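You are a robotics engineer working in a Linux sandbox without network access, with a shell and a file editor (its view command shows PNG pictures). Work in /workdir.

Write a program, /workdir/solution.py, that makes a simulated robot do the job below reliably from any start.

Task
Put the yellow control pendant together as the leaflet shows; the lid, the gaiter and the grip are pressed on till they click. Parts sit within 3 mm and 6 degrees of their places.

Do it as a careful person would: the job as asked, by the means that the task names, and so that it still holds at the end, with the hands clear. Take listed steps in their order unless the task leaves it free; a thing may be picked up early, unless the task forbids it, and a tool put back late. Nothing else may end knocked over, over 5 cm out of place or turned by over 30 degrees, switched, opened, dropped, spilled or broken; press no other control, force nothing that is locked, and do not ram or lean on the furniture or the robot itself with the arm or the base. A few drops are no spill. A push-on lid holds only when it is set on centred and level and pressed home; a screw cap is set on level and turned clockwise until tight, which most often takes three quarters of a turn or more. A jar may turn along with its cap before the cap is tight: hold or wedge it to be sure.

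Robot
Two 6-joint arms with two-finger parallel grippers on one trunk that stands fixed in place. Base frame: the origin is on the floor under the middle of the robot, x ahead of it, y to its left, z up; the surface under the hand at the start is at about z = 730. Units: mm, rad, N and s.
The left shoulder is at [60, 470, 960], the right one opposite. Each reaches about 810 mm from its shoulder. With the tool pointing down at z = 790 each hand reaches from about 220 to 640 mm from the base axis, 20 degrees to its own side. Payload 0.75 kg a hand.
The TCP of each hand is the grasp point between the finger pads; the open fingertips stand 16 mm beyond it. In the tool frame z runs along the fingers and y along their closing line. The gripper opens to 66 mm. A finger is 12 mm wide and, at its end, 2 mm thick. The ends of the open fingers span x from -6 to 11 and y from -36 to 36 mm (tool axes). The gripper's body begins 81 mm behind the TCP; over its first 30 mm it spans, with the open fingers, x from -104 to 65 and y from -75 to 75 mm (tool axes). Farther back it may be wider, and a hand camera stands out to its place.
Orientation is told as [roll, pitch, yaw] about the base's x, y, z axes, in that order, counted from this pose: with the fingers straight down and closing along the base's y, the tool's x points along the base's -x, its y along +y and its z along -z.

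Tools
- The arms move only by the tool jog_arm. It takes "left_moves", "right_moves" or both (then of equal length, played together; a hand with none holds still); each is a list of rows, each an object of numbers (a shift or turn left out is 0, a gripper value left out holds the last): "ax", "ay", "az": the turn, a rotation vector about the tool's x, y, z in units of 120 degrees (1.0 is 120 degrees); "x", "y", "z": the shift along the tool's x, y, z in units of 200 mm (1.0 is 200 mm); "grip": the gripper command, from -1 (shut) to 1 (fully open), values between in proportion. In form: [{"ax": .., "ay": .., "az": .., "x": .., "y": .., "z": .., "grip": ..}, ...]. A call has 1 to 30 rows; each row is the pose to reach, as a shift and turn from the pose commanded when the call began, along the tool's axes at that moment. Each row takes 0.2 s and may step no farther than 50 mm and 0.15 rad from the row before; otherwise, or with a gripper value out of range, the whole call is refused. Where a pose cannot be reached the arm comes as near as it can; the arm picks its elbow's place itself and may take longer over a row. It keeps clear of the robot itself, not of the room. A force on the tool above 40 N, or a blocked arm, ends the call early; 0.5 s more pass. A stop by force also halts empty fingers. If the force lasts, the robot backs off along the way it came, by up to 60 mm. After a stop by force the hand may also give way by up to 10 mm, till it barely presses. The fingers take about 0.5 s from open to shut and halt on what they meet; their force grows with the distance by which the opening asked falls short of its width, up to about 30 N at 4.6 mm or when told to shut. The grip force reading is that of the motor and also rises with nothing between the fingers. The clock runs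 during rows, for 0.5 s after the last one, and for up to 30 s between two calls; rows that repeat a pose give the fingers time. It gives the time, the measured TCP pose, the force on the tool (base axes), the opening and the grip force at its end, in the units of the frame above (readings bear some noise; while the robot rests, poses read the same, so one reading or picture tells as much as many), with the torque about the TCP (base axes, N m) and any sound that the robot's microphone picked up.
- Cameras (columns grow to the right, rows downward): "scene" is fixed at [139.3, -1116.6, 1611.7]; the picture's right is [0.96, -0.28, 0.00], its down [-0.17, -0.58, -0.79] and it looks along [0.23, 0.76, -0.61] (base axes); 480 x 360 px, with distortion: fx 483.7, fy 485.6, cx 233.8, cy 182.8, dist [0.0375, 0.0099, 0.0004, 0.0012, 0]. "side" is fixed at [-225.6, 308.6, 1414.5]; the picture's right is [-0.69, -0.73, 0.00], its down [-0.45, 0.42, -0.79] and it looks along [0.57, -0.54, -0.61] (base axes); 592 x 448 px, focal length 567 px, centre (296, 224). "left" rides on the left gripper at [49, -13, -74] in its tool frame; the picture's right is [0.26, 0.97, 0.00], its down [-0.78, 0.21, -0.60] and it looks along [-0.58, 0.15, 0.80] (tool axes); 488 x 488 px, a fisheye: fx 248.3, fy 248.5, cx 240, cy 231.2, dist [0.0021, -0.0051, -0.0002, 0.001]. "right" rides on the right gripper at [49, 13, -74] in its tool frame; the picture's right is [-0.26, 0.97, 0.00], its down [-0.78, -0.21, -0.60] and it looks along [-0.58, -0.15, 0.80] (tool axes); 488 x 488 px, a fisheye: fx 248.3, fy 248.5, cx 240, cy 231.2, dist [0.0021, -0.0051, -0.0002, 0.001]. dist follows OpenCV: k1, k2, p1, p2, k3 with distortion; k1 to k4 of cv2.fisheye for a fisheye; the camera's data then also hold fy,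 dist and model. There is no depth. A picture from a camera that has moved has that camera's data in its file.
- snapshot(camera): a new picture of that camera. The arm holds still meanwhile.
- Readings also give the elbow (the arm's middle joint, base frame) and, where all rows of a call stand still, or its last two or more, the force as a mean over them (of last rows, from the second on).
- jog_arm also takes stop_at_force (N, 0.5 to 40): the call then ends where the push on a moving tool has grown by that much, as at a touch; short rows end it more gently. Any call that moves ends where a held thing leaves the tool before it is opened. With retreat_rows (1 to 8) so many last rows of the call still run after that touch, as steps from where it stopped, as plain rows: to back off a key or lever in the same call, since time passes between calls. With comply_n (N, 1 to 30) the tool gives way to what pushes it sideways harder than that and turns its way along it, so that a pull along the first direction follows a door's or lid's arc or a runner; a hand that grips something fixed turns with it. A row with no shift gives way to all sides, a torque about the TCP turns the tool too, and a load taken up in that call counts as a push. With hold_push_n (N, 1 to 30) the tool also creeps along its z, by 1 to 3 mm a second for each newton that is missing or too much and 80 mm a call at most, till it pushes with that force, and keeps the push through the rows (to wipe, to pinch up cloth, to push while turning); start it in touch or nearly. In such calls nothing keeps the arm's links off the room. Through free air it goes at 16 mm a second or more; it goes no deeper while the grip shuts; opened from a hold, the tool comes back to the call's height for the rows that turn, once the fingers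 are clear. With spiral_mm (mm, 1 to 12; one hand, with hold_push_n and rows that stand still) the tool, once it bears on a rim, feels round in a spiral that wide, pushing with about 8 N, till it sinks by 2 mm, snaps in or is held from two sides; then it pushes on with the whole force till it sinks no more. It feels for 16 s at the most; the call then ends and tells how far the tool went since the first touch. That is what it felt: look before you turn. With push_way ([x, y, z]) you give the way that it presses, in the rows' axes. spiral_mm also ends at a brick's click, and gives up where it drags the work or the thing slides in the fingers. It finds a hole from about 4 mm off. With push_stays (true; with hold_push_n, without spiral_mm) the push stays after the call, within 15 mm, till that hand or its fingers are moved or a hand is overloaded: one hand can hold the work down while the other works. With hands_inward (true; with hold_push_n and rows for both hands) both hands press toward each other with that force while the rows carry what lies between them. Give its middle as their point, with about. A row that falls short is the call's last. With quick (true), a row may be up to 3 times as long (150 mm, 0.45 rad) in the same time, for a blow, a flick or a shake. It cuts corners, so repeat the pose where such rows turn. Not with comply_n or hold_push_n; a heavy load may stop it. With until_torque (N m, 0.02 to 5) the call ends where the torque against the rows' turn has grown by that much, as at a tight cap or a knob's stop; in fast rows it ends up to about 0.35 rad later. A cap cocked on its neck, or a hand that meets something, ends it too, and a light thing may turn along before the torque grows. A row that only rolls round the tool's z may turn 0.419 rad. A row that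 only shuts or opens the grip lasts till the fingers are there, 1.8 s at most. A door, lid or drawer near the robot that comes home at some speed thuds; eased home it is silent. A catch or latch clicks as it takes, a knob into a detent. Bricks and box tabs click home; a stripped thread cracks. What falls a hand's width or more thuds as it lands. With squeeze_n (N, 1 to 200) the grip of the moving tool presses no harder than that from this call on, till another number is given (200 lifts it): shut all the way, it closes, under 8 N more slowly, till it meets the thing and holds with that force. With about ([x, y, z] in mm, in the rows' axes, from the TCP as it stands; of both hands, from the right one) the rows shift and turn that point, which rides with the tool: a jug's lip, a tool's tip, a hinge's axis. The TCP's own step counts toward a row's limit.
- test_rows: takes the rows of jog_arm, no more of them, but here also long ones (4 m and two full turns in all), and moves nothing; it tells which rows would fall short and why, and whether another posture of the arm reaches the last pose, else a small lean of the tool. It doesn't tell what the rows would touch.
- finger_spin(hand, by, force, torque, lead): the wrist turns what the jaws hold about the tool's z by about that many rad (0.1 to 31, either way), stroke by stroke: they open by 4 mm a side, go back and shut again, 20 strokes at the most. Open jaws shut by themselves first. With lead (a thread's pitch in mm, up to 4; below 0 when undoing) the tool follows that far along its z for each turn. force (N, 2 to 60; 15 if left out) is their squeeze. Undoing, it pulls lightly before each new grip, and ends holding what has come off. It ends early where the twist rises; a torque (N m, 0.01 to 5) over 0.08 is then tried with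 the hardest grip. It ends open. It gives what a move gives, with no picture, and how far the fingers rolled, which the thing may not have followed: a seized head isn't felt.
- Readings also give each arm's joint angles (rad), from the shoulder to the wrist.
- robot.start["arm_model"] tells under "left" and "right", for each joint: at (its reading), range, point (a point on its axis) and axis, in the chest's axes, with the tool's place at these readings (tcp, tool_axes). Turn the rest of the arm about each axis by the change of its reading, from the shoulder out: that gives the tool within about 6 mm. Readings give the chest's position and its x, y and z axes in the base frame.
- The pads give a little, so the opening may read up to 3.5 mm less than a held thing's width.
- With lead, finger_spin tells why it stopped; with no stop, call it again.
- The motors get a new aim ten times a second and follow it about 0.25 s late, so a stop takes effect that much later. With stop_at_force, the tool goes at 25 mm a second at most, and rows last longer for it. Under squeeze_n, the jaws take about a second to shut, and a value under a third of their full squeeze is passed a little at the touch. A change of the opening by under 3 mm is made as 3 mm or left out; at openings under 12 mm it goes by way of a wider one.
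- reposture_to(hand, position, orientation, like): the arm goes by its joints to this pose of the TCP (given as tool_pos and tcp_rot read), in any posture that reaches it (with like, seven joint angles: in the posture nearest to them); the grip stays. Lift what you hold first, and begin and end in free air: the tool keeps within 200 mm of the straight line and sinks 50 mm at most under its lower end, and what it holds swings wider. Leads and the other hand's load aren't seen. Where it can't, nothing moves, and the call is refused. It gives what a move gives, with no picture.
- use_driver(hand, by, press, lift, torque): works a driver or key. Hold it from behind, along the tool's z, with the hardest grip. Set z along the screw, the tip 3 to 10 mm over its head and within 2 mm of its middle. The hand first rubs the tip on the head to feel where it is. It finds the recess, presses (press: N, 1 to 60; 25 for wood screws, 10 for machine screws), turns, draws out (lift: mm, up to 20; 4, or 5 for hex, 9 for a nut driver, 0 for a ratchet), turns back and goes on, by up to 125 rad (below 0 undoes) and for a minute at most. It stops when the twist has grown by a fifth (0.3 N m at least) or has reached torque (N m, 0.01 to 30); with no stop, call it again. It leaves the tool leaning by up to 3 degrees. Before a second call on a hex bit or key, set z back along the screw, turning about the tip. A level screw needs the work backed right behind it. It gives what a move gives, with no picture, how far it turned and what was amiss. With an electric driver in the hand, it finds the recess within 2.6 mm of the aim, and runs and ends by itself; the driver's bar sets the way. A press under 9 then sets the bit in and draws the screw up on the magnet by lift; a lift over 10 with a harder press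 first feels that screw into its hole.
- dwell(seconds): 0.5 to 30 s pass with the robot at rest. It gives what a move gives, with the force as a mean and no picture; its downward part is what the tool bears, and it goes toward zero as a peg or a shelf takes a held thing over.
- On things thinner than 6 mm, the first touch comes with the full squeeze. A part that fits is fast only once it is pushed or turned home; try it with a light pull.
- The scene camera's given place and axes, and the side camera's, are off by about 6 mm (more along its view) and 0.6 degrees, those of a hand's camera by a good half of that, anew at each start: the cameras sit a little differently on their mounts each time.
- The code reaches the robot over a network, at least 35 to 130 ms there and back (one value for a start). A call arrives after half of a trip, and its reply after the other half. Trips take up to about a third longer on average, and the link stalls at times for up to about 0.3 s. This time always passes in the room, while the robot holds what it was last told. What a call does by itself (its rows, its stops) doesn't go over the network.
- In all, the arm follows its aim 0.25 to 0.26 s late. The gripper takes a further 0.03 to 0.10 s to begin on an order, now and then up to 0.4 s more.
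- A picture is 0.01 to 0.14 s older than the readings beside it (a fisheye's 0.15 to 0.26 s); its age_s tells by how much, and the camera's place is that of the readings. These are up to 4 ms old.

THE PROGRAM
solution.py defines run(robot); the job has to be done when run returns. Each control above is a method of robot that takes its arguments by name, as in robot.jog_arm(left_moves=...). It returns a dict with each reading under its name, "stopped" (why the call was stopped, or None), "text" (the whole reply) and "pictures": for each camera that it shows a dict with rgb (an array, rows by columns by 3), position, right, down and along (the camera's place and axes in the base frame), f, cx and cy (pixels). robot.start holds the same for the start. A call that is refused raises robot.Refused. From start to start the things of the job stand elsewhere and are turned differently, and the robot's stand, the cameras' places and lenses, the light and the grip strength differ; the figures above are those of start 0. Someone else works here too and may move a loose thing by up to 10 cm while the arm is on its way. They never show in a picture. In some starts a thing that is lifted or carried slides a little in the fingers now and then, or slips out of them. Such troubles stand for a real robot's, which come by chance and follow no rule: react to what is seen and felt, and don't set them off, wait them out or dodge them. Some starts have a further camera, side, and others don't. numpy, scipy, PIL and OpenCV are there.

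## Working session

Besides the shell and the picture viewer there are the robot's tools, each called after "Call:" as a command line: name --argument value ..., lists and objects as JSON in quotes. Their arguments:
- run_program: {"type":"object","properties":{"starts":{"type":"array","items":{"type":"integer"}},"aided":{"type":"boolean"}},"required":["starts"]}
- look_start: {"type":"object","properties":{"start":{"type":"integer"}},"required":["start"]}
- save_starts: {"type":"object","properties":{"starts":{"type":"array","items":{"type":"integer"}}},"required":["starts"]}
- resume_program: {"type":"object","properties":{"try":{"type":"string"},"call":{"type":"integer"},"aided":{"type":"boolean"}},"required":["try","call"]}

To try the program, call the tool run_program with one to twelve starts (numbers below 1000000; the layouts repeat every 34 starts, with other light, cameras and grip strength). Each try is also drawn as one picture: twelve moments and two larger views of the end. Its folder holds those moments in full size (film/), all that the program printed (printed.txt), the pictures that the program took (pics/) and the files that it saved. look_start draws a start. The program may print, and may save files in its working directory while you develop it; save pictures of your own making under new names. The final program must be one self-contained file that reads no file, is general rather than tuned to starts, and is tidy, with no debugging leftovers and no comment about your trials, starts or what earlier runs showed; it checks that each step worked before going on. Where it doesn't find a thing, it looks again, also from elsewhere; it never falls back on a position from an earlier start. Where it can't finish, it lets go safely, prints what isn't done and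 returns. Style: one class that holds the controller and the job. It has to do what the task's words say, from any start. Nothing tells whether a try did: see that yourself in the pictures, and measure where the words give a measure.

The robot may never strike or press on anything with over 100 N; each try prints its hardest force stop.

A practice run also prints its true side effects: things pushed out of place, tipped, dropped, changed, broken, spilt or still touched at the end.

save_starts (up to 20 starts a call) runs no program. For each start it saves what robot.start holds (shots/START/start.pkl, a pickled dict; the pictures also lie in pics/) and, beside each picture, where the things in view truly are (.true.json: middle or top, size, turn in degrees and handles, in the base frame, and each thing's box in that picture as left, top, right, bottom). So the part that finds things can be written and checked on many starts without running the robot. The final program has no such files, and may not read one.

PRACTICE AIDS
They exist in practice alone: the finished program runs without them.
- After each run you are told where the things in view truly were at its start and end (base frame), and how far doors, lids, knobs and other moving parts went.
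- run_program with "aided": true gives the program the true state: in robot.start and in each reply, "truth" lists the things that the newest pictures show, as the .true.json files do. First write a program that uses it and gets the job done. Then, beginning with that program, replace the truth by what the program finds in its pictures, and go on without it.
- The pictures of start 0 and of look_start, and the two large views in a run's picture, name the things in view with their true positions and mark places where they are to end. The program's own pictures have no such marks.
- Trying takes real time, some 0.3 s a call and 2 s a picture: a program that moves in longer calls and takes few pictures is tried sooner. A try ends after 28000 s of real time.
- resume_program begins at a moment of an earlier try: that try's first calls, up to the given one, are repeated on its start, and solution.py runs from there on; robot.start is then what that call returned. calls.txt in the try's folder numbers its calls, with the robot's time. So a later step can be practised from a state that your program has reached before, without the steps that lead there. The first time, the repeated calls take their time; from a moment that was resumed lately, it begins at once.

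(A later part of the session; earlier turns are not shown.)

```bash
cd /workdir && cat src/f_ctl.py
```

```text
# ---------------------------------------------------------------- the controller and the job

ROW_UNITS = np.repeat([200.0, np.radians(120)], 3)
STIFFNESS = np.array([250e3, 280e3, 220e3, 75e3, 75e3, 75e3])
PARKS = {"left": (330, 300, 950), "right": (330, -330, 950)}
RELAY = (300, -30)
DETOUR = 1.0
SIGHT = unit([-0.25, 0, 0.97])
# Places to look at, in a first and a second sweep of the table.
SWEEPS = ([(540, 130), (320, 110), (290, -120), (540, -120), (540, -420), (290, -400)],
          [(430, 230), (620, 40), (250, 20), (420, -30), (620, -270), (420, -520), (230, -260), (420, -270)])
# Views of the case that tell an arm's errors: the distance, the hand's lean, the side that it leans to, and its roll.
CASE_VIEWS = {"right": [(260, 0, 0, -0.7), (220, 0, 0, 0.8), (200, 0.5, 0, 0), (200, 0.45, 1.5, -1.5), (200, 0.45, -1.5, 1.5),
                        (200, 0.3, 3.1, -2.3)],
              "left": [(330, 0.5, 0, 0), (330, 0.6, 0, 1.2), (330, 0.6, 0, -1.2)]}
# How far a pose may be off, in shifts and turns.
UNSURE, SEATED, ASKEW = (15, 15, 15, 0.08, 0.08, 0.08), (1, 1, 1, 0.02, 0.02, 0.02), (6, 6, 5, 0.12, 0.12, 0.1)
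HELD, SLID = (1.5, 0.3, 0.7, 0.01, 0.04, 0.02), (5, 0.5, 5, 0.02, 0.25, 0.05)
NEAR, FAR = (8, 5, 3, 1.5), (20, 14, 9, 6, 4, 2.5, 1.5)


class Trouble(Exception):
    """A step did not go as it should."""


class PendantJob:
    """Puts the control pendant together."""

    def __init__(self, robot):
        self.robot, self.reply, self.clicked, self.phase = robot, robot.start, False, 0
        self.left, self.right = Arm("left", robot.start), Arm("right", robot.start)
        self.arms = self.right, self.left
        self.case, self.leaflet, self.table = Thing(CASE), Thing(LEAFLET), None
        self.case_doubted = False
        board, lid = Thing(BOARD, self.case, (0, 0, 28)), Thing(LID, self.case, (0, 0, 41))
        self.parts = [*(Thing(GROMMET, self.case, (x, 0, 26)) for x in (-90, 90)),
                      *(Thing(DAMPER, self.case, (x, 0, 16)) for x in (-POST, POST)),
                      board,
                      Thing(KEYPAD, board, (KEYS, 0, 2)),
                      Thing(GASKET, self.case, (0, 0, 44)),
                      lid,
                      Thing(GAITER, lid, (STICK, 0, 11)),
                      Thing(COLLAR, lid, (STICK, 0, 14)),
                      Thing(GRIP, board, (STICK, 0, 60))]
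        self.things = sorted([self.case, self.leaflet, Thing(REST), *self.parts], key=lambda thing: PLAINEST.index(thing.kind))

    def scene(self, *without):
        """The things on the table whose places are known, as solids and poses."""
        return [(thing.solids, thing.pose) for thing in self.things if thing.pose is not None and thing not in without]

    def surroundings(self, thing):
        """All that may hide a thing: the other things and what the hands hold."""
        return self.scene(thing) + [(arm.load.thing.solids, arm.pose @ arm.load.pose) for arm in self.arms if arm.load]

    # ------------------------------------------------------------ moving

    def jog(self, arm, aims, grip=None, **options):
        """Send the arm through some commanded poses; tells whether it got through them."""
        for first in range(0, len(aims), 30):
            origin, rows = arm.forward(arm.aim), []
            for aim in aims[first:first + 30]:
                change = (gap(origin, aim) / ROW_UNITS).round(7)
                rows.append(dict(zip(("x", "y", "z", "ax", "ay", "az"), change.tolist())))
                if grip is not None:
                    rows[-1]["grip"] = float(np.clip(2 * grip / OPEN - 1, -1, 1))
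            self.reply = self.robot.jog_arm(**{arm.side + "_moves": rows}, **options)
            stopped = self.reply["stopped"]
            arm.read(self.reply)
            arm.aim = arm.reading if stopped else arm.solve(aim)
            self.clicked |= any(sound in self.reply["text"] for sound in ("snap", "click"))
            if arm.load and (arm.opening < 2 or "left the tool" in (stopped or "")):
                thing, arm.load = arm.load.thing, None
                self.note('SLIP', thing.kind.name, arm.pose[:3, 3])
                raise Trouble(f"the {thing.kind.name} slipped out of the fingers")
            if stopped:
                return False
        return True

    def steer(self, arm, aims, **options):
        """Move the joints' aims through some values, in steps that fit a row."""
        poses, last = [], arm.aim
        for aim in aims:
            probes = [arm.forward(q) for q in np.linspace(last, aim, 7)]
            steps = [gap(a, b) for a, b in zip(probes, probes[1:])]
            count = int(6 * max(max(norm(s[:3]) / 42, norm(s[3:]) / 0.125) for s in steps)) + 1
            poses += [arm.forward(q) for q in np.linspace(last, aim, count + 1)[1:]]
            last = aim
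        return self.jog(arm, poses + poses[-1:], **options)

    def follow(self, arm, path, **options):
        """Move through some joint angles in free air, making up for the joints' sag and play."""
        rest, play = arm.reading + arm.sag(arm.reading), arm.play(arm.reading)
        arm.aim = np.clip(arm.aim, rest - 1.4 * play, rest + 1.4 * play)
        slack, last, aims = (arm.aim - rest) / play, arm.angles, []
        for q in path:
            slack = np.where(np.abs(q - last) > 0.002, np.sign(q - last), slack)
            aims.append(q - arm.error(q) + arm.sag(q) + slack * arm.play(q))
            last = q
        return self.steer(arm, aims, **options)

    def glide(self, arm, target, **options):
        """Go along a straight line to a near pose."""
        start, change = arm.pose, gap(arm.pose, target)
        shares = np.linspace(0, 1, int(norm(change[:3]) / 15) + 3)[1:]
        return self.follow(arm, [arm.nearest(start @ step(change * share)) for share in shares], **options)

    def shifted_aim(self, arm, shift):
        """The commanded pose, not turned, that shifts the tool by so much in base axes."""
        origin, place = arm.forward(arm.aim), arm.pose[:3, 3]
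        effects = [arm.forward(arm.angles + arm.solve(shifted(origin, 0.1 * e)) - arm.aim)[:3, 3] - place for e in np.eye(3)]
        return shifted(origin, np.linalg.solve(np.transpose(effects), 0.1 * np.asarray(shift, float)))

    def slide(self, arm, shift, pace=8.0, **options):
        """Go on by a shift without turning; the joints keep their play if it continues the last move."""
        origin, goal = arm.forward(arm.aim), self.shifted_aim(arm, shift)
        shares = np.linspace(0, 1, int(norm(shift) / pace) + 2)[1:]
        return self.jog(arm, [shifted(origin, (goal - origin)[:3, 3] * s) for s in [*shares, 1]], **options)

    def swing(self, arm, aim, **options):
        """Come to a commanded pose from above and from one side, so that the play is always taken up alike."""
        q = arm.solve(aim)
        back = (2 * arm.play(q) + [0.004, 0.008, 0.006, 0, 0, 0]) * [-1, -1, -arm.elbow_way, 0, 0, 0]

        def away(shares):
            return shifted(aim, arm.wrist(q + back * [*shares, 0, 0, 0]) - arm.wrist(q))

        shares = [(0, 1, 0), (1, 1, 1), (1, 1, 1), (0.3, 1, 0.3), (0, 1, 0), (0, 0.5, 0), (0, 0.15, 0), (0, 0, 0), (0, 0, 0)]
        return self.jog(arm, [away(s) for s in shares], **options)

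    def settle(self, arm, target, near=0.4, square=0.009, **options):
        """Bring the tool to a pose in free air, ready to go straight down from it."""
        q = arm.solve(target)
        arm.elbow_way = 1 if arm.wrist(q)[2] - 8 > arm.shoulder[2] else -1
        aim = q - arm.error(q) + arm.sag(q) + arm.play(q) * [1, 1, arm.elbow_way, 0, -1, 0]
        self.follow(arm, [arm.solve(shifted(target, 6 * UP))], **options)
        self.swing(arm, arm.forward(aim))
        for _ in range(6):
            miss = gap(arm.pose, target)
            if norm(miss[:3]) < near and norm(miss[3:]) < square:
                break
            self.correct(arm, target, square)

    def correct(self, arm, target, square=0.009):
        """One step toward a near pose; a small turn is left out, since turning unsettles the wrist."""
        if norm(gap(arm.pose, target)[3:]) > square:
            return self.swing(arm, arm.forward(arm.aim + arm.solve(target) - arm.angles))
        return self.swing(arm, self.shifted_aim(arm, (target - arm.pose)[:3, 3]))

    def wiggle(self, arm, size, twist):
        """Rub the tool's tip to and fro in all directions, with the wrist alone, and twist it a little."""
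        origin, aims = arm.forward(arm.aim), []
        hand = arm.hand * origin[:3, 2]
        for row in range(1, 28):
            self.phase += 1
            shift = size * np.sin(row * np.pi / 3) * about_z(0.125 * self.phase)[:, 0]
            rock = np.cross(hand, shift) / arm.hand ** 2
            rock[2] = twist * np.sin(0.73 * self.phase) * (row < 27)
            aims.append(frame(origin[:3, 3] + shift, turn(rock) @ origin[:3, :3]))
        return self.jog(arm, aims + [origin])

    def stand_room(self, arm, pose, opening):
        """How far the hand would keep from the robot's own stand, which the arm judges by its readings."""
        q, points = arm.solve(pose), np.vstack([HAND_POINTS, finger_points(round(opening))])
        points = np.vstack([apply(pose, points), apply(arm.forward(q - arm.error(q) + arm.sag(q)), points)])
        return np.maximum(points[:, 0] - STAND_FRONT, points[:, 2] - STAND_TOP).min()

    def room_at(self, arm, pose, scene):
        """How far the hand and its load would be from the things at a pose."""
        points = [HAND_POINTS, finger_points(round(arm.opening))]
        if arm.load:
            points.append(apply(arm.load.pose, arm.load.thing.kind.points))
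        return min(clearance(apply(pose, np.vstack(points)), scene), self.stand_room(arm, pose, arm.opening) + 14)

    def travel(self, arm, target, **options):
        """Go up, across and down to a pose, high enough to clear all things; a load is kept low."""
        start, scene = arm.pose, self.scene()

        def leg(pose, height, inward):
            rise = height - pose[2, 3]
            return [arm.nearest(shifted(pose, UP * rise * s), inward * s ** 3) for s in np.linspace(0, 1, int(rise / 25) + 2)]

        ways, lowest = [], max(start[2, 3], target[2, 3], TABLE_HEIGHT + (0 if arm.load else 120))
        for rise, inward in ((0, 0), (20, 0), (45, 0), (70, 0), (100, 0), (45, 60), (100, 70), (130, 140), (200, 200)):
            up, down = leg(start, lowest + rise, inward), leg(target, lowest + rise, inward)[::-1]
            across = np.linspace(up[-1], down[0], int(np.abs(up[-1] - down[0]) @ [600, 600, 300, 200, 200, 100] / 25) + 2)
            ways.append((min(self.room_at(arm, arm.forward(q), scene) for q in across), [*up[1:], *down]))
            if ways[-1][0] > 20:
                break
        room, path = best_of(ways)
        self.note('travel', arm.side, target[:3, 3], len(ways), room)
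        if not self.follow(arm, path, **options):
            raise Trouble(f"the {arm.side} arm was stopped on its way")
        if differ(arm.pose, arm.forward(path[-1]), 12, 0.08):
            self.note('SHORT', gap(arm.pose, arm.forward(path[-1])), path[-1])
            self.follow(arm, path[-1:])
            if differ(arm.pose, arm.forward(path[-1]), 12, 0.08):
                raise Trouble(f"the {arm.side} arm fell short")

    def park(self, arm):
        if norm(arm.pose[:3, 3] - PARKS[arm.side]) > 30:
            self.travel(arm, frame(PARKS[arm.side], TOOL_DOWN), grip=OPEN)

    def make_way(self, arm):
        self.park(self.left if arm is self.right else self.right)

    def press(self, arm, forces):
        """Push straight down with each of some forces in turn, till it clicks, and ease off."""
        rest, lead = arm.aim, arm.rates(arm.angles).T @ -UP / STIFFNESS
        start = arm.pose
        for force in forces:
            done = self.steer(arm, np.linspace(arm.aim, rest + force * lead, 5)[1:])
            self.note('press', force, (arm.pose - start)[:3, 3], gap(start, arm.pose)[3:] * 1e3, arm.force, arm.opening)
            if not done:
                return
            if self.clicked:
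                break
        self.steer(arm, np.linspace(arm.aim, rest, 4)[1:])
        self.note('eased', (arm.pose - start)[:3, 3], arm.force)

    def grip(self, arm, opening, **options):
        return self.jog(arm, [arm.forward(arm.aim)] * 3, grip=opening, **options)

    # ------------------------------------------------------------ looking

    def look(self, arm):
        """A picture of a hand's camera, with its true pose and with the fingers marked."""
        picture = Picture(self.robot.snapshot(camera=arm.side)["pictures"][arm.side])
        picture.pose = arm.pose @ arm.mount
        picture.hide(fingers(round(arm.opening)), arm.pose)
        return picture

    def view(self, arm, point, distance, tilt=0.0, side=0.0, roll=0.0):
        """A picture of a point from about the asked direction, or None if the arm can't get there."""
        outward, scene = about_z(bearing(arm.shoulder, point)), self.scene()
        for extra in sorted(np.arange(-0.3, 0.85, 0.1), key=abs):
            axes = outward @ about_y(-extra) @ about_z(side) @ about_y(-tilt) @ about_z(roll - side) @ TOOL_DOWN
            tool = frame(point - axes @ (arm.mount[:3, 3] + distance * SIGHT), axes)
            if arm.spare(tool) > 5 and arm.room(arm.solve(tool)) > 0.01 and self.room_at(arm, tool, scene) > 19:
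                self.make_way(arm)
                self.travel(arm, tool)
                return self.look(arm)
        return None

    def sweep(self, spots, roll):
        """Pictures of some places on the table, each taken by a free hand, the nearer one if it can."""
        pictures = []
        for x, y in spots:
            point = np.array([x, y, TABLE_HEIGHT])
            for arm in sorted(self.arms, key=lambda arm: norm(point - arm.shoulder)):
                picture = None if arm.load else self.view(arm, point, 290, roll=roll - bearing(arm.shoulder, point) / 2)
                if picture:
                    pictures.append(picture)
                    break
        return pictures

    def refit(self, thing, picture, pose, spread=None, reaches=NEAR):
        """How well a thing's edges agree with a picture at best, near some pose, and the pose at which they do."""
        prior = information_in(pose, spread or thing.kind.spread, pose[:3, 3])
        pose, agreement, _ = fit_shape(picture, thing.solids, pose, prior, self.surroundings(thing), reaches)
        return agreement, pose

    def candidates(self, thing, pictures, area, **how):
        """Poses that a thing may have within an area, each with how well its colours and its edges agree."""
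        kind = thing.kind
        turns = LEAFLET_TURNS if kind is LEAFLET else (0, 2 * np.pi / kind.symmetry)
        patterns = [(Pattern(thing.solids, frame(UP * height)), frame(UP * height)) for height in kind.rests]
        for picture in pictures:
            covered = picture.covered(self.surroundings(thing))
            for pattern, stance in patterns:
                for score, place in pattern.match(picture, covered, area, turns):
                    if kind is LEAFLET:
                        yield score, 1.0, place
                        continue
                    place = place if thing.pose is None else kind.turned_like(place, thing.pose)
                    for yaw in (0, np.pi) if kind.symmetry == 1 else (0,):
                        yield score, *self.refit(thing, picture, place @ frame(yaw=yaw) @ stance, **how)

    def find(self, thing, pictures, **how):
        """Look for a thing all over some pictures; tells whether they show it."""
        area = LEAFLET_AREA if thing is self.leaflet else WORK_AREA
        found = self.candidates(thing, pictures, area, **how)
        confidence, pose = best_of((score * agreement, pose) for score, agreement, pose in found)
        self.note('find', thing.kind.name, confidence, None if pose is None else self.versus(thing, pose))
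        if confidence > thing.kind.sure:
            thing.pose = pose
        return confidence > thing.kind.sure

    def locate(self, thing, picture, **how):
        """Find a thing again, where it was or nearby; tells whether the picture shows it."""
        agreement, pose = self.refit(thing, picture, thing.pose, **how)
        first = agreement
        if agreement < 0.72:
            found = self.candidates(thing, [picture], thing.pose[:2, 3] + [[-130], [130]], **how)
            agreement, pose = best_of([(agreement, pose), *((fit - 0.08, other) for score, fit, other in found
                                                           if score * fit > 0.7 * thing.kind.sure)])
        self.note('locate', thing.kind.name, first, agreement, gap(thing.pose, pose) * [1, 1, 1, 1e3, 1e3, 1e3])
        if agreement > 0.3:
            thing.pose = pose
        return agreement > 0.3

    def review(self, picture, *without):
        """Follow up things that a picture should show and does not; tells whether one has moved."""
        moved = False
        for thing in self.things:
            if thing.pose is None or thing in (self.leaflet, *without) or norm(thing.pose[:3, 3] - picture.pose[:3, 3]) > 300:
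                continue
            if picture.shows(picture.project(apply(thing.pose, thing.kind.points))).mean() > 0.7:
                before = thing.pose
                if self.refit(thing, picture, before)[0] < 0.3 and self.locate(thing, picture):
                    moved |= differ(before, thing.pose, 10, 0.3)
        return moved

    def search(self, things, near=None):
        """Look for some things, first at a likely place and then all over the table; gives those still missing."""
        for spots, roll in zip(([] if near is None else [near[:2]], *SWEEPS), (0, 0, 0.9)):
            if things and spots:
                pictures = self.sweep(spots, roll)
                things = [thing for thing in things if not self.find(thing, pictures)]
        return things

    def see_load(self, arm, picture):
        """Fit the pose of a held part, which may have slid in the fingers; tells whether the picture shows it."""
        load, best, found = arm.load, 0.25, None
        squashed = load.thing.kind is GASKET and load.width > 50 and arm.opening < 0.85 * load.width
        solids = gasket_shape((arm.opening + 0.8) / load.width) if squashed else load.thing.solids
        doubt = 0.1 if abs(arm.opening - load.seen_at) < 0.8 else 0.0
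        for drop, spread, reaches, handicap in ((0, HELD, NEAR[-2:], 0), (0, HELD, NEAR, doubt),
                                                *((drop, SLID, FAR, 0.08 + 1.7 * doubt) for drop in (0, 8, 16, 26, 38))):
            if best + handicap > 0.9 or drop and best > 0.4:
                break
            guess, prior = shifted(arm.pose @ load.pose, -drop * UP), information_in(load.pose, spread, FINGERTIP)
            pose, agreement, _ = fit_shape(picture, solids, guess, prior, self.scene(), reaches)
            if agreement - handicap > best and not differ(guess, pose, 14, 0.5):
                best, found = agreement - handicap, inverse(arm.pose) @ pose
        self.note('load', best, None if found is None else gap(load.pose, found) * [1, 1, 1, 1e3, 1e3, 1e3], arm.opening)
        if found is not None:
            load.pose, load.seen_at = found, arm.opening
        return found is not None

    def see_on_work(self, thing, picture):
        """Fit the pose of a part that lies in its seat or near it; gives how well the picture agrees."""
        kind = thing.kind
        fits = [self.refit(thing, picture, thing.goal, SEATED)]
        self.note('SEAT', kind.name, fits[0][0], gap(thing.goal, fits[0][1]) * [1, 1, 1, 1e3, 1e3, 1e3], self.versus(thing))
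        perches = [thing.goal @ frame((x, y, kind.entry)) for x, y in ((0, 0), (-6, 0), (6, 0), (0, -6), (0, 6))]
        for guess in (thing.pose, *perches) if fits[0][0] < 0.75 else ():
            agreement, pose = self.refit(thing, picture, guess, ASKEW, FAR)
            self.note('  perch', agreement, kind.apart(pose, thing.goal)) if agreement > fits[0][0] else 0
            if not differ(guess, pose, 25, 0.5) and clearance(apply(pose, kind.points), self.scene(thing)) > -3:
                fits.append((agreement - 0.17, pose))
        agreement, thing.pose = best_of(fits)
        return agreement

    # ------------------------------------------------------------ getting ready

    def find_fingers(self, arm):
        """Learn the seat of a hand's camera from the outline of its fingers."""
        information = np.diag(MOUNT_SPREAD ** -2.0)
        for opening in (24, OPEN):
            self.grip(arm, opening)
            picture = self.look(arm)
            picture.hidden[:HAND_ROW] = 0
            tool, agreement, information = fit_shape(picture, fingers(round(arm.opening)), arm.pose, information, reaches=FAR)
            arm.mount = inverse(tool) @ picture.pose
            self.note('fingers', arm.side, agreement, arm.mount[:3, 3])
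        arm.finger_sighting = inverse(arm.mount), surety(information, [0.3, 0.3, 0.3, 0.005, 0.005, 0.005])

    def calibrate(self):
        """Fit both arms' offsets, their cameras' seats and the case's pose to all sightings; gives the misfit that is left."""
        def misfits(change):
            case = self.case.pose @ step(change[:6])
            return np.r_[case[2, :2] / 0.001, (case[2, 3] - TABLE_HEIGHT) / 0.5,
                         self.right.misfits(change[6:18], case), self.left.misfits(change[18:], case)]

        scale = np.repeat([1, 0.01, *2 * [0.01, 0.01, 1, 0.01]], 3)
        fit = least_squares(misfits, np.zeros(30), x_scale=scale, ftol=1e-3, max_nfev=20)
        self.case.pose = self.case.pose @ step(fit.x[:6])
        for arm, change in zip(self.arms, np.split(fit.x[6:], 2)):
            arm.offsets, arm.mount = arm.offsets + change[:6], arm.mount @ step(change[6:])
        self.note('calib', np.degrees(self.right.offsets), np.degrees(self.left.offsets), self.case.pose[:3, 3], np.degrees(heading(self.case.pose)), fit.fun.std())
        return fit.fun.std()

    @staticmethod
    def label_evidence(picture, pose):
        """Above zero if a picture shows the label on the case's front wall or a bare back wall; below zero the other way round."""
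        evidence = 0.0
        for sign, turned in zip((1, -1), CASE.turns):
            wall = pose @ turned
            middle, beside = apply(wall, LABEL), apply(wall, LABEL + np.sign(LABEL) * [50, 0, 0])
            facing, pixels = unit(middle - picture.pose[:3, 3]) @ wall[:3, 1], picture.project(np.stack([middle, beside]))
            paler = np.diff(tone(picture.sample(pixels))[..., 2], axis=0)[0]
            evidence += sign * np.mean((paler - 0.3) * picture.shows(pixels).all(0) * (facing - 0.15).clip(0))
        return evidence

    def learn_arms(self):
        """Learn the arms' errors and the case's pose from views of the case; tells whether these agree."""
        for spot in [(430, -170), *SWEEPS[0][::-1]]:
            pictures = self.sweep([spot], 0)
            self.find(self.leaflet, pictures)
            if self.find(self.case, pictures, spread=UNSURE, reaches=FAR):
                break
        else:
            return False
        label = 0.0
        for arm in self.arms:
            for view in CASE_VIEWS[arm.side]:
                picture, expected = self.view(arm, apply(self.case.pose, 30 * UP), *view), self.case.pose
                if picture and self.locate(self.case, picture, spread=UNSURE, reaches=FAR):
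                    seen, _, information = fit_shape(picture, CASE.solids, self.case.pose, UNSURE, reaches=NEAR[2:])
                    arm.sightings.append((arm.reading, inverse(picture.pose) @ seen, surety(information, [0.2] * 3 + [0.0015] * 3)))
                    label += self.label_evidence(picture, seen)
                    self.case.pose = expected
                    if self.calibrate() > 2.6:
                        return False
        self.note('label', label)
        self.case.pose = self.case.pose @ CASE.turns[int(label < 0)]
        return len(self.right.sightings) >= 4 and len(self.left.sightings) >= 2 and abs(label) > 0.02

    def get_ready(self):
        """Learn the robot's own errors, and find all the things."""
        for arm in self.arms[::-1]:
            self.park(arm)
            self.find_fingers(arm)
        mounts = [arm.mount for arm in self.arms]
        for _ in range(4):
            for arm, mount in zip(self.arms, mounts):
                arm.offsets, arm.mount, arm.sightings = np.zeros(6), mount, []
            if self.learn_arms():
                break
        else:
            raise Trouble("the case was not seen clearly")
        self.search([thing for thing in self.things if thing is not self.case])
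        feet = np.vstack([apply(pose, skin(solids, 50)) for solids, pose in self.scene()])
        self.table = np.percentile(feet[feet[:, 2] < TABLE_HEIGHT + 14, :2], (0, 100), 0)
```

```bash
cd /workdir && cat src/e_shapes.py src/g_plan.py
```

```text
# ---------------------------------------------------------------- the hand and the things

OPEN = 66.0
FINGERTIP = np.array([2.0, 0.0, 15.5])
BLADE = [(8.5, 0.1, 14.8), (-1.2, 0, 14.3), (8.5, 1.7, 14.8), (-1.2, 1.6, 14.3), (-26.6, 7.1, -57), (-26.6, 19, -57),
         (26.5, 6, -48.3), (18, 22, -32)]
KNUCKLE = [(19 + 8.9 * np.cos(a), y, -51.1 + 8.9 * np.sin(a)) for a in np.arange(12) * np.pi / 6 for y in (8, 26.4)]
ROOT = [(x, y, z) for x in (-17.7, 20) for y in (7.3, 26.4) for z in (-58, -85)]
PAD = [(x, y, z) for x in (-6, 6) for y in (0, 2) for z in (0, 15.5)]
HAND_POINTS = skin([box(BLACK, (-19, 14), (-75, 75), (-111, -74)), box(BLACK, (-30, 30), (-38, 38), (-200, -100)),
                    box(BLACK, (-105, -20), (-23, 23), (-155, -99)), box(BLACK, (20, 64), (-26, 26), (-100, -68))], 10)
STAND_FRONT, STAND_TOP = 177.0, 836.5


@lru_cache(maxsize=None)
def fingers(opening, pieces=(0, 1, 2)):
    """The two fingers in the tool's frame."""
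    return [Hull(BLACK, (np.array((BLADE, KNUCKLE, ROOT, PAD)[piece]) + [0, opening / 2, 0]) * [1, side, 1])
            for piece in pieces for side in (-1, 1)]


@lru_cache(maxsize=None)
def finger_points(opening):
    return np.vstack([skin(fingers(opening, (0, 3)), 4), skin(fingers(opening, (1, 2)), 20)])


def walls(colour, outer, inner, zs, x=0.0):
    """A rectangular frame, given by its outer and inner half sizes."""
    return [solid for k in (-1, 1) for solid in (
        box(colour, (x - outer[0], x + outer[0]), (k * inner[1], k * outer[1]), zs),
        box(colour, (x + k * inner[0], x + k * outer[0]), (-inner[1], inner[1]), zs))]


def case_shape():
    solids = [box(PLATE, (-110, 110), (-48, 48), (0.8, 11.8)), box(YELLOW, (-87.2, 87.2), (-21.3, 21.3), (11.8, 16))]
    for k in (-1, 1):
        solids += [box(YELLOW, (-93.1, 93.1), (k * 21.3, k * 27.1), (11.8, 44)),
                   box(YELLOW, (-88.6, 88.6), (k * 21.3, k * 23), (44, 47.4)),
                   box(YELLOW, (k * 87.2, k * 93.1), (-21.3, 21.3), (11.8, 26)),
                   Round(MIRROR, 3, (16, 41.4), k * POST), Round(STEEL, 2.1, (41.4, 42.4), k * POST)]
        for j in (-1, 1):
            solids += [box(YELLOW, (k * 87.2, k * 93.1), (j * 8.45, j * 21.3), (26, 44)),
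                       box(YELLOW, (k * 87.2, k * 88.6), (j * 13.2, j * 21.3), (44, 47.4))]
    return solids


def gasket_shape(squash=1.0):
    return walls(BLUE, (93, 27 * squash), (89.2, 23.2 * squash), (1, 3.2))


def leaflet_shape():
    """A pale wedge with the yellow drawings of the steps on its face."""
    drawings = [(-153, 197), (-51, 193), (51, 197), (153, 190), (-165, 103), (-52, 110), (50, 125), (140, 105),
                (-165, 28), (-88, 20), (50, 48), (150, 43)]
    return [Hull(TABLE, [(x, y, z) for x in (-210, 210) for y, z in ((-96, 0), (96, 0), (57, 265))]),
            *(Hull(YELLOW, [(x + i, 0.577 * (z + j) - 96 - k, z + j) for i in (-25, 25) for j in (-8, 8) for k in (0, 1)])
              for x, z in drawings)]


POST, KEYS, STICK = 62.0, -25.0, 36.0
LABEL = np.array([(x, -27.1, z) for x in np.linspace(-27, 27, 10) for z in (25, 29, 33)])
TILTS = np.radians([sign * angle for angle in (0, 10, 19, 26, 31, 36, 41, 47) for sign in (1, -1)][1:])
ON_TABLE = (4, 4, 0.6, 0.004, 0.004, 0.12)


@dataclass
class Grasp:
    """The lowest point of a part that the fingertips reach, which way they close on it, and how wide it is there."""
    point: tuple
    heading: float
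    width: float
    cost: float = 0.0
    seats: bool = True

    def pose(self, tilt):
        """The tool's pose in the part's frame; a tilted finger reaches the point with its lower corner."""
        side = np.array([5.0 * np.sign(tilt), 0, 0])
        return (frame(self.point, yaw=self.heading - np.pi / 2) @ frame(side * (1 - abs(tilt)), about_y(tilt) @ TOOL_DOWN)
                @ frame(side - FINGERTIP))


@dataclass(eq=False)
class Hold:
    """A grasp at some tilt, with the tool's pose in the part's frame."""
    grasp: Grasp
    pose: np.ndarray
    cost: float


@dataclass(eq=False)
class Kind:
    """A kind of thing; it looks the same after a turn by a whole circle divided by its symmetry.

    Heights above its seat: it comes in at arrival, is lined up at hover, meets the work at entry and is let go at drop.
    """
    name: str
    solids: list
    symmetry: int = 1
    grasps: tuple = ()
    squeeze: float = 15.0
    arrival: float = 0.0
    hover: float = 0.0
    entry: float = 0.0
    drop: float = 0.0
    tolerance: float = 3.2
    clicks: bool = False
    sure: float = 0.3
    rests: tuple = (0,)
    spread: tuple = ON_TABLE

    def __post_init__(self):
        self.points = skin(self.solids, 9)
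        self.turns = [frame(yaw=2 * np.pi * k / self.symmetry) for k in range(self.symmetry)]
        self.height = max(solid.high[2] for solid in self.solids)

    def turned_like(self, pose, other):
        """Of the poses that look the same as one, the nearest to another."""
        pose = min((pose @ turn for turn in self.turns), key=lambda same: norm(gap(same, other)[3:]))
        return pose @ frame(yaw=gap(pose, other)[5]) if self.symmetry == ROUND else pose

    def apart(self, pose, other):
        """How far the farthest of its points moves from one pose to another."""
        return np.linalg.norm(apply(self.turned_like(pose, other), self.points) - apply(other, self.points), axis=1).max()


ROUND, ALONG, ACROSS = 24, (0.0, np.pi), (np.pi / 2, -np.pi / 2)
CASE = Kind("case", case_shape(), 2, spread=(3, 3, 1, 0.004, 0.004, 0.03))
GROMMET = Kind(
    "slot grommet",
    [box(BLACK, (-3.4, 3.4), (-8.1, 8.1), (0.6, 17.6)),
     *(box(BLACK, (k * 3.4, k * 7.45), (-12, 12), (0.6, 17.6)) for k in (-1, 1))],
    2, [Grasp((0, 0, 4.5), 0, 15), Grasp((0, 0, 8.5), 0, 15, 0.2), Grasp((0, 0, 4.5), np.pi / 2, 24, 0.6, False)], 20, arrival=36, hover=25, entry=18, sure=0.45)
DAMPER = Kind(
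    "damper ring", [Round(RED, 8, (0, 11.7)), Round(BLACK, 3.5, (11.7, 11.75))],
    ROUND, [Grasp((0, 0, 3.5), 0, 16)], 5, arrival=44, hover=31, entry=26.5, drop=14)
BOARD = Kind(
    "joystick board",
    [box(GREEN, (-71, 71), (-18, 18), (0, 2.1), [(-POST, 0, 3.8), (POST, 0, 3.8)]),
     box(BLACK, (STICK - 11, STICK + 11), (-10.8, 10.8), (2.1, 14)), Round(MIRROR, 4, (14, 75), STICK),
     *walls(WHITE, (26.6, 16.5), (23.7, 13.6), (2.1, 6), KEYS), *(Round(GOLD, 5.9, (2.1, 2.3), KEYS + x) for x in (-12, 12))],
    1, [*(Grasp((STICK, 0, 5.5), heading, 22) for heading in ALONG + ACROSS),
        *(Grasp((STICK, 0, 35), k * np.pi / 4, 8, 1.5, False) for k in range(8))], 30,
    arrival=36, hover=23, entry=14.5, sure=0.25, rests=(5,), spread=(5, 5, 5, 0.16, 0.16, 0.1))
KEYPAD = Kind(
    "keypad",
    [box(GREY, (-23.1, 23.1), (-13.1, 13.1), (0.5, 4.2)), *(Round(GREY, 7.9, (4.2, 27.4), x) for x in (-12, 12))],
    2, [*(Grasp((12, 0, 15.5), heading, 16) for heading in ACROSS), Grasp((0, 0, 15.5), 0, 40, 0.5, False)], 15,
    arrival=80, hover=7.5, entry=4, sure=0.25)
GASKET = Kind(
    "gasket", gasket_shape(),
    2, [*(Grasp((x, 0, 0.5), heading, 54, x / 80) for x in (0, 35, 70) for heading in ACROSS),
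        *(Grasp((91.1, 0, 0.5), heading, 3.8, 1.5, False) for heading in ALONG)], 10,
    arrival=72, hover=72, entry=4, tolerance=2.1, sure=0.4, rests=(12, 0), spread=(5, 5, 3, 0.02, 0.02, 0.06))
LID = Kind(
    "lid",
    [box(YELLOW, (-93, 93), (-27, 27), (6.8, 11), [(KEYS - 12, 0, 9.5), (KEYS + 12, 0, 9.5), (STICK, 0, 11)]),
     Round(YELLOW, 14, (11, 15.5), STICK, bore=11)],
    1, [*(Grasp((x, 0, 6.3), heading, 54, abs(x) / 100) for x in (0, -30, 30) for heading in ACROSS),
        *(Grasp((x, 0, 6.3), heading, 54, 0.7, False) for x in (-60, 60) for heading in ACROSS),
        *(Grasp((STICK, 0, 11.8), k * np.pi / 4, 28, 1.0, False) for k in range(8))], 30,
    arrival=72, hover=13, entry=7, clicks=True)
GAITER = Kind(
    "gaiter",
    [Round(BLACK, 21.9, (0, 2.8)), Round(BLACK, 18.4, (2.8, 7)), Round(BLACK, (18.4, 10.1), (7, 27)), Round(BLACK, 7, (27, 33.8))],
    ROUND, [Grasp((0, 0, 28.5), 0, 14)], 15, arrival=62, hover=55, entry=24, clicks=True, sure=0.5)
COLLAR = Kind(
    "collar", [Round(STEEL, 25.2, (9.2, 9.5), bore=19.6)],
    ROUND, [Grasp((0, 0, 2), 0, 50.5)], 15, arrival=58, hover=24, entry=5, sure=0.35)
GRIP = Kind(
    "grip",
    [Round(RED, (9.4, 12.4), (0, 4)), Round(RED, 12.4, (4, 20)), Round(RED, (12.4, 10.8), (20, 25)), Round(RED, (10.8, 6), (25, 27))],
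    ROUND, [Grasp((0, 0, 7.5), 0, 25)], 20, arrival=28, hover=19, entry=15, clicks=True, sure=0.55)
REST = Kind(
    "board rest", [*(box(WOOD, (x - 7, x + 7), (-75, 75), (0, 12)) for x in (-40, 40)), box(WOOD, (-33, 33), (-12, 12), (0, 4))],
    2, sure=0.22)
LEAFLET = Kind("leaflet", leaflet_shape())
PLAINEST = [CASE, LEAFLET, LID, REST, BOARD, GASKET, GAITER, GRIP, COLLAR, KEYPAD, GROMMET, DAMPER]


class Thing:
    """A thing on the table; a part has its seat in the frame of the thing that takes it."""

    def __init__(self, kind, base=None, seat=(0, 0, 0)):
        self.kind, self.solids, self.base, self.seat, self.pose = kind, list(kind.solids), base, frame(seat), None
        self.holds = [Hold(grasp, grasp.pose(tilt), grasp.cost + (tilt / 0.6) ** 2) for grasp in kind.grasps for tilt in TILTS]

    @property
    def goal(self):
        return self.base.goal @ self.seat if self.base else self.pose


@dataclass
class Load:
    """A part in a hand: its pose in the tool's frame, its width, its turn in the seat, and the opening when it was last seen."""
    thing: Thing
    pose: np.ndarray
    width: float
    turn: np.ndarray
    seen_at: float = 0.0


@dataclass
class Plan:
    """How an arm takes a part and sets it down, with the part's turn at both ends; with no spot it goes to its seat."""
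    cost: float
    arm: Arm
    hold: Hold
    margin: float
    first_turn: np.ndarray
    last_turn: np.ndarray
    spot: np.ndarray = None

    # ------------------------------------------------------------ planning

    def pose_cost(self, arm, tool, opening, above, scene):
        """How awkward it is to work at a pose and to come down to it; infinite where that can't be done."""
        top = shifted(tool, above * UP)
        spare = min(arm.spare(tool), arm.spare(top))
        room = min(arm.room(arm.solve(tool)), arm.room(arm.solve(top))) if spare > 0 else -1
        if room < 0:
            return np.inf
        tips, hand = apply(tool, finger_points(round(opening))), apply(tool, HAND_POINTS)
        tip_room = clearance(tips, scene, 6)
        hand_room = min(clearance(hand, scene, 25), hand[:, 2].min() - TABLE_HEIGHT)
        stand_room = self.stand_room(arm, tool, opening)
        if tip_room < 0.3 or hand_room < 9 or stand_room < 5:
            return np.inf
        return (max(0, 1 - stand_room / 20) ** 2 + max(0, 1 - spare / 30) ** 2 + max(0, 1 - room / 0.3) ** 2
                + (1 - tip_room / 6) ** 2 * 1.5 + (1 - hand_room / 25) ** 2)

    def ways(self, arm, kind, pose, holds, scene, above, margins):
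        """For each hold that the arm can have on a part at a pose: its cost, the part's turn and the fingers' margin."""
        found = {}
        for hold in holds:
            width = hold.grasp.width
            cost, k, margin = min((self.pose_cost(arm, pose @ turn @ hold.pose, width + 2 * margin, above, scene) - margin / 25, k, margin)
                                  for k, turn in enumerate(kind.turns) for margin in {min(m, (OPEN - width) / 2) for m in margins})
            if cost < np.inf:
                found[hold] = cost, kind.turns[k], margin
        return found

    def free_spots(self, thing, scene):
        """Poses in which a part can stand on the table, clear of other things; the handiest come first."""
        kind, (low, high) = thing.kind, self.table
        cells, eye = grid(low - 4, high + 4, 2), UP * 1e4
        depth = cast(scene, eye, unit(lifted(cells, TABLE_HEIGHT) - eye).reshape(-1, 3))[0].reshape(cells.shape[:2])
        room = 2 * ndimage.distance_transform_edt(np.isinf(depth)) * np.all((cells >= low) & (cells <= high), -1)
        places, found = grid(low, high, 12).reshape(-1, 2), []
        for yaw in np.arange(0, 2 * np.pi / kind.symmetry - 0.01, np.pi / 12):
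            index = ((places[:, None] + (kind.points @ about_z(yaw).T)[:, :2] - cells[0, 0]) / 2).round()
            least = ndimage.map_coordinates(room.T, np.moveaxis(index, -1, 0), order=0).min(1)
            costs = np.linalg.norm(places - RELAY, axis=1) / 400 + (1 - least / 25).clip(0) ** 2
            found += [(cost, frame([*place, TABLE_HEIGHT], yaw=yaw)) for cost, place in zip(costs[least > 7], places[least > 7])]
        given = []
        for _, spot in sorted(found, key=lambda pair: pair[0]):
            mark = np.r_[spot[:2, 3], 70 * spot[:2, 0]]
            if not given or np.linalg.norm(given - mark, axis=1).min() > 26:
                given.append(mark)
                yield spot

    def plan(self, thing):
        """The next move of a part: to its seat if an arm can do that well, or else to a better spot on the table."""
        kind, scene = thing.kind, self.scene(thing)

        def picks(arm, pose, holds):
            return self.ways(arm, kind, pose, holds, scene, 25, (3, 8))

        def moves(arm, first, last, spot=None):
            return [Plan(hold.cost + first[hold][0] + last[hold][0], arm, hold, first[hold][2], first[hold][1], last[hold][1], spot)
                    for hold in first if hold in last]

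        def best(plans):
            return min(plans, key=lambda plan: plan.cost, default=None)

        starts = {arm: picks(arm, thing.pose, thing.holds) for arm in self.arms}
        seats = self.ways(self.right, kind, shifted(thing.goal, kind.drop * UP),
                          [hold for hold in thing.holds if hold.grasp.seats], scene, min(kind.hover + 8, 65), (1.5,))
        if not seats:
            raise Trouble(f"the seat of the {kind.name} is out of reach")
        ideal = min(hold.cost + way[0] for hold, way in seats.items())
        plans = moves(self.right, starts[self.right], seats)
        for tried, spot in enumerate(self.free_spots(thing, scene) if any(starts.values()) else ()):
            if plans and best(plans).cost < ideal + DETOUR + tried / 40:
                break
            firsts = [plan for arm in self.arms
                      for plan in moves(arm, starts[arm], self.ways(arm, kind, spot, starts[arm], scene, 25, (3,)), spot)]
            if firsts:
                first, onward = best(firsts), [plan.cost for plan in moves(self.right, picks(self.right, spot, seats), seats)]
                if first.arm is self.left and min(onward, default=9) > ideal + 2:
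                    onward += [ideal + DETOUR + 1 + hold.cost + way[0] for hold, way in picks(self.right, spot, thing.holds).items()]
                if onward:
                    cramped = max(0, 1 - clearance(apply(spot, kind.points), scene) / 16) ** 2
                    first.cost += min(onward) + DETOUR + 2 * cramped
                    plans.append(first)
        if not plans:
            raise Trouble(f"the {kind.name} is out of reach")
        return best(plans)
```

```bash
cd /workdir && cat src/a_geom.py src/b_pal.py
```

```text
from dataclasses import dataclass
from functools import cached_property, lru_cache
from itertools import islice

import cv2
import numpy as np
from scipy import ndimage
from scipy.optimize import least_squares
from scipy.spatial import ConvexHull
from scipy.spatial.transform import Rotation

# ---------------------------------------------------------------- geometry

UP = np.array([0.0, 0.0, 1.0])
TOOL_DOWN = np.diag([-1.0, 1.0, -1.0])


def unit(v):
    v = np.asarray(v, float)
    return v / (np.linalg.norm(v, axis=-1, keepdims=True) + 1e-12)


def norm(v):
    return float(np.linalg.norm(v))


def turn(vector):
    """Rotation matrix of a rotation vector."""
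    return cv2.Rodrigues(np.asarray(vector, float).reshape(3))[0]


def turn_vector(matrix):
    """Rotation vector of a rotation matrix."""
    spin = np.array([matrix[2, 1] - matrix[1, 2], matrix[0, 2] - matrix[2, 0], matrix[1, 0] - matrix[0, 1]]) / 2
    cosine = (np.trace(matrix[:3, :3]) - 1) / 2
    if cosine < -0.9:
        return Rotation.from_matrix(matrix[:3, :3]).as_rotvec()
    return spin * np.arctan2(norm(spin) + 1e-12, cosine) / (norm(spin) + 1e-12)


def about_y(angle):
    c, s = np.cos(angle), np.sin(angle)
    return np.array([[c, 0, s], [0, 1, 0], [-s, 0, c]])


def about_z(angle):
    c, s = np.cos(angle), np.sin(angle)
    return np.array([[c, -s, 0], [s, c, 0], [0, 0, 1]])


def frame(place=(0, 0, 0), axes=None, yaw=None):
    """A pose as a 4 x 4 matrix."""
    pose = np.eye(4)
    pose[:3, 3] = place
    if axes is not None:
        pose[:3, :3] = axes
    if yaw is not None:
        pose[:3, :3] = turn(UP * yaw) @ pose[:3, :3]
    return pose


def inverse(pose):
    return frame(-pose[:3, :3].T @ pose[:3, 3], pose[:3, :3].T)


def apply(pose, points):
    return np.asarray(points, float) @ pose[:3, :3].T + pose[:3, 3]


def step(change):
    """The pose of a shift and a turn, given as six numbers."""
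    return frame(change[:3], turn(change[3:]))


def gap(start, end):
    """The shift and turn from one pose to another, in the first one's axes."""
    between = inverse(start) @ end
    return np.r_[between[:3, 3], turn_vector(between)]


def shifted(pose, by):
    return frame(by) @ pose


def heading(pose):
    return float(np.arctan2(pose[1, 0], pose[0, 0]))


def bearing(start, end):
    return float(np.arctan2(end[1] - start[1], end[0] - start[0]))


def lean(pose):
    return float(np.arccos(np.clip(pose[2, 2], -1, 1)))


def differ(first, second, shift, angle):
    """Whether two poses are farther apart than a shift or an angle."""
    change = gap(first, second)
    return norm(change[:3]) > shift or norm(change[3:]) > angle


def best_of(pairs):
    """The pair whose first value is the highest."""
    return max(pairs, key=lambda pair: pair[0], default=(0.0, None))


def surety(information, least_spread):
    """The matrix that scales a fit's errors to unit size; it is never surer than the least spread."""
    return np.linalg.inv(np.linalg.cholesky(np.linalg.inv(information) + np.diag(np.square(least_spread))))


def information_in(pose, spread, pivot):
    """The information matrix of a pose that may shift and turn so much about a point and along the axes of its parent."""
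    rates = np.kron(np.eye(2), pose[:3, :3])
    rates[:3, 3:] = np.cross(pose[:3, :3].T, pivot - pose[:3, 3]).T
    return rates.T @ np.diag(np.asarray(spread, float) ** -2) @ rates


def grid(low, high, pitch):
    return np.stack(np.meshgrid(np.arange(low[0], high[0], pitch), np.arange(low[1], high[1], pitch)), -1)


def lifted(spots, height):
    return np.concatenate([spots, np.full(spots.shape[:-1] + (1,), height)], -1)


# ---------------------------------------------------------------- shapes


def tube_span(origin, rays, x, y, radius, slope=0.0):
    """Where rays enter and leave an upright cone whose radius is radius + slope * z."""
    ox, oy, r = origin[0] - x, origin[1] - y, radius + slope * origin[2]
    a = rays[:, 0] ** 2 + rays[:, 1] ** 2 - (slope * rays[:, 2]) ** 2
    a = np.where(np.abs(a) < 1e-9, 1e-9, a)
    b = ox * rays[:, 0] + oy * rays[:, 1] - r * slope * rays[:, 2]
    square = b * b - a * (ox * ox + oy * oy - r * r)
    root = np.sqrt(np.maximum(square, 0))
    first, second = (-b - root) / a, (-b + root) / a
    widening = slope * rays[:, 2] > 0
    enter = np.where(a > 0, first, np.where(widening, first, -1e9))
    leave = np.where(a > 0, second, np.where(widening, 1e9, second))
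    return np.where((square < 0) & (a > 0), 1e9, enter), leave


def circle(x, y, z, radius, spacing):
    angle = np.linspace(0, 2 * np.pi, max(8, int(2 * np.pi * radius / spacing)), endpoint=False)
    c, s = np.cos(angle), np.sin(angle)
    return np.c_[x + radius * c, y + radius * s, z + 0 * c], np.c_[-s, c, 0 * c]


def line(start, end, spacing):
    count = max(1, int(round(norm(end - start) / spacing)))
    share = (np.arange(count) + 0.5) / count
    return start + share[:, None] * (end - start), np.tile(unit(end - start), (count, 1))


class Solid:
    """A convex body of one colour with upright round holes through it."""

    def __init__(self, colour, corners, holes):
        self.colour, self.corners, self.holes = colour, np.asarray(corners, float), holes
        self.low, self.high = self.corners.min(0), self.corners.max(0)
        self.middle = (self.low + self.high) / 2
        self.radius = norm(self.high - self.middle)

    def hit(self, origin, rays):
        """Distance and surface normal where each ray meets the body."""
        enter, leave, normal = self.span(origin, rays)
        for x, y, radius in self.holes:
            first, last = tube_span(origin, rays, x, y, radius)
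            through = (first <= enter) & (enter < last)
            enter = np.where(through, last, enter)
            wall = origin + rays[through] * last[through, None]
            normal[through] = unit(np.c_[x - wall[:, 0], y - wall[:, 1], 0 * wall[:, 0]])
        return np.where((enter < leave) & (enter > 0), enter, np.inf), normal

    def distance(self, points):
        """About how far points are outside the body."""
        inside_holes = [radius - np.hypot(points[:, 0] - x, points[:, 1] - y) for x, y, radius in self.holes]
        return np.max([self.outer_distance(points), *inside_holes], 0)

    def edges(self, eye, spacing):
        """Pairs of points and tangents along all edges and outlines."""
        rims = [circle(x, y, z, r, spacing) for x, y, r in self.holes for z in (self.low[2], self.high[2])]
        return rims + self.outer_edges(eye, spacing)


class Hull(Solid):
    """The convex hull of some corners."""

    def __init__(self, colour, corners, holes=()):
        super().__init__(colour, corners, holes)
        hull = ConvexHull(self.corners)
        self.planes = np.unique(hull.equations.round(6), axis=0)
        self.sides = {tuple(sorted(np.delete(face, k)))
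                      for i, face in enumerate(hull.simplices) for k, j in enumerate(hull.neighbors[i])
                      if hull.equations[i, :3] @ hull.equations[j, :3] < 0.9999}

    def span(self, origin, rays):
        rate = rays @ self.planes[:, :3].T
        rate[rate == 0] = 1e-12
        reach = -(self.planes[:, :3] @ origin + self.planes[:, 3]) / rate
        entries = np.where(rate < 0, reach, -np.inf)
        return entries.max(1), np.where(rate > 0, reach, np.inf).min(1), self.planes[entries.argmax(1), :3]

    def outer_distance(self, points):
        return (points @ self.planes[:, :3].T + self.planes[:, 3]).max(1)

    def outer_edges(self, eye, spacing):
        return [line(self.corners[i], self.corners[j], spacing) for i, j in self.sides]


def box(colour, xs, ys, zs, holes=()):
    return Hull(colour, [(x, y, z) for x in xs for y in ys for z in zs], holes)


class Round(Solid):
    """An upright cylinder or cone, with a bore if one is given."""

    def __init__(self, colour, radii, zs, x=0.0, y=0.0, bore=0.0):
        self.x, self.y, self.zs, self.radii = x, y, zs, np.broadcast_to(radii, 2)
        rings = [circle(x, y, z, r, r / 2.6)[0] for z, r in zip(zs, self.radii)]
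        super().__init__(colour, np.vstack(rings), [(x, y, bore)] if bore else [])
        self.slope = (self.radii[1] - self.radii[0]) / (zs[1] - zs[0])

    def span(self, origin, rays):
        side, leave = tube_span(origin, rays, self.x, self.y, self.radii[0] - self.slope * self.zs[0], self.slope)
        ends = (np.array(self.zs)[:, None] - origin[2]) / (rays[:, 2] + 1e-12)
        outward = unit((origin + rays * side[:, None] - [self.x, self.y, 0]) * [1, 1, 0])
        normal = np.where((side > ends.min(0))[:, None], unit(outward - self.slope * UP), -np.sign(rays[:, 2:]) * UP)
        return np.maximum(side, ends.min(0)), np.minimum(leave, ends.max(0)), normal

    def outer_distance(self, points):
        radius = self.radii[0] + self.slope * (points[:, 2].clip(*self.zs) - self.zs[0])
        beside = np.hypot(points[:, 0] - self.x, points[:, 1] - self.y) - radius
        return np.maximum(beside, np.maximum(self.zs[0] - points[:, 2], points[:, 2] - self.zs[1]))

    def outer_edges(self, eye, spacing):
        found = [circle(self.x, self.y, z, r, spacing) for z, r in zip(self.zs, self.radii)]
        away = np.hypot(eye[0] - self.x, eye[1] - self.y)
        radius = self.radii[0] + self.slope * (eye[2] - self.zs[0])
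        if abs(radius) < away:
            for sign in (-1, 1):
                angle = np.arctan2(eye[1] - self.y, eye[0] - self.x) + sign * np.arccos(radius / away)
                ends = [np.array([self.x + r * np.cos(angle), self.y + r * np.sin(angle), z])
                        for z, r in zip(self.zs, self.radii)]
                found.append(line(*ends, spacing))
        return found


class Moved:
    """A solid at some pose within a larger shape."""

    def __init__(self, solid, pose):
        self.solid, self.pose, self.back = solid, pose, inverse(pose)
        self.colour, self.middle, self.radius = solid.colour, apply(pose, solid.middle), solid.radius
        self.low, self.high = apply(pose, solid.corners).min(0), apply(pose, solid.corners).max(0)

    def distance(self, points):
        return self.solid.distance(apply(self.back, points))

    def hit(self, origin, rays):
        depth, normal = self.solid.hit(apply(self.back, origin), rays @ self.pose[:3, :3])
        return depth, normal @ self.back[:3, :3]

    def edges(self, eye, spacing):
        return [(apply(self.pose, points), tangents @ self.back[:3, :3])
                for points, tangents in self.solid.edges(apply(self.back, eye), spacing)]


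def cast(scene, origin, rays):
    """Depth, colour number and normal of what each ray meets first in a list of (solids, pose)."""
    depth, colour, normal = np.full(len(rays), np.inf), np.zeros(len(rays), int), np.tile(UP, (len(rays), 1))
    for solids, pose in scene:
        start, ways = apply(inverse(pose), origin), rays @ pose[:3, :3]
        for solid in solids:
            toward = solid.middle - start
            near = np.flatnonzero((ways @ toward) ** 2 > toward @ toward - solid.radius ** 2)
            if len(near):
                reach, facing = solid.hit(start, ways[near])
                closer = reach < depth[near] - 1e-3
                near = near[closer]
                depth[near], colour[near], normal[near] = reach[closer], solid.colour, facing[closer] @ pose[:3, :3].T
    return depth, colour, normal


def skin(solids, spacing):
    """Points on the edges of some solids."""
    edges = [points for solid in solids for points, _ in solid.edges(solid.middle, spacing)]
    return np.vstack(edges + [solid.corners for solid in solids if isinstance(solid, Hull)])


def clearance(points, scene, enough=30.0):
    """The least distance from points to a list of (solids, pose)."""
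    least = enough
    for solids, pose in scene:
        local = apply(inverse(pose), points)
        low, high = np.min([s.low for s in solids], 0), np.max([s.high for s in solids], 0)
        local = local[np.all((local > low - least) & (local < high + least), 1)]
        if len(local):
            least = min(least, *(solid.distance(local).min() for solid in solids))
    return least


# ---------------------------------------------------------------- colours

TABLE, PLATE, YELLOW, BLACK, RED, GREY, STEEL, GREEN, WHITE, BLUE, WOOD, GOLD, MIRROR = range(13)
# For each colour: its lightness, redness and yellowness beside the table's, how much these vary, and how sharp its edges are.
PALETTE = np.array([
    (0.00, 0.00, 0.00, 0.11, 0.03, 0.05, 1.0),
    (-0.49, 0.07, -0.01, 0.20, 0.04, 0.06, 1.0),
    (-0.35, 0.27, 0.75, 0.25, 0.09, 0.22, 1.0),
    (-1.15, 0.04, -0.09, 0.18, 0.07, 0.09, 1.0),
    (-0.65, 0.80, 0.02, 0.22, 0.22, 0.07, 1.0),
    (-0.38, 0.04, -0.07, 0.16, 0.03, 0.05, 1.0),
    (0.15, 0.02, -0.11, 0.20, 0.03, 0.05, 0.6),
    (-0.69, -0.36, 0.28, 0.18, 0.15, 0.10, 1.0),
    (0.15, 0.04, -0.05, 0.20, 0.04, 0.06, 1.0),
    (-0.60, -0.10, -0.27, 0.22, 0.08, 0.13, 1.0),
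    (-0.24, 0.24, 0.28, 0.20, 0.06, 0.08, 1.0),
    (-0.45, 0.15, 0.52, 0.25, 0.12, 0.16, 0.6),
    (0.00, 0.00, 0.00, 1.00, 0.10, 0.10, 0.0)], np.float32)
TONES, TONE_SPREADS, EDGE_TRUST = PALETTE[:, :3], PALETTE[:, 3:6], PALETTE[:, 6]
TONE_WEIGHT = np.array([0.45, 1.3, 1.0])
EDGE_NOISE = 0.9
LENS_RIM = 1.05
HAND_ROW = 425
TABLE_HEIGHT = 730.0
WORK_AREA = np.array([(170.0, -620.0), (760.0, 340.0)])
# The leaflet stands behind the work and faces the robot.
LEAFLET_AREA, LEAFLET_TURNS = np.array([(580.0, -520.0), (920.0, 200.0)]), np.radians([-130, -50])
```

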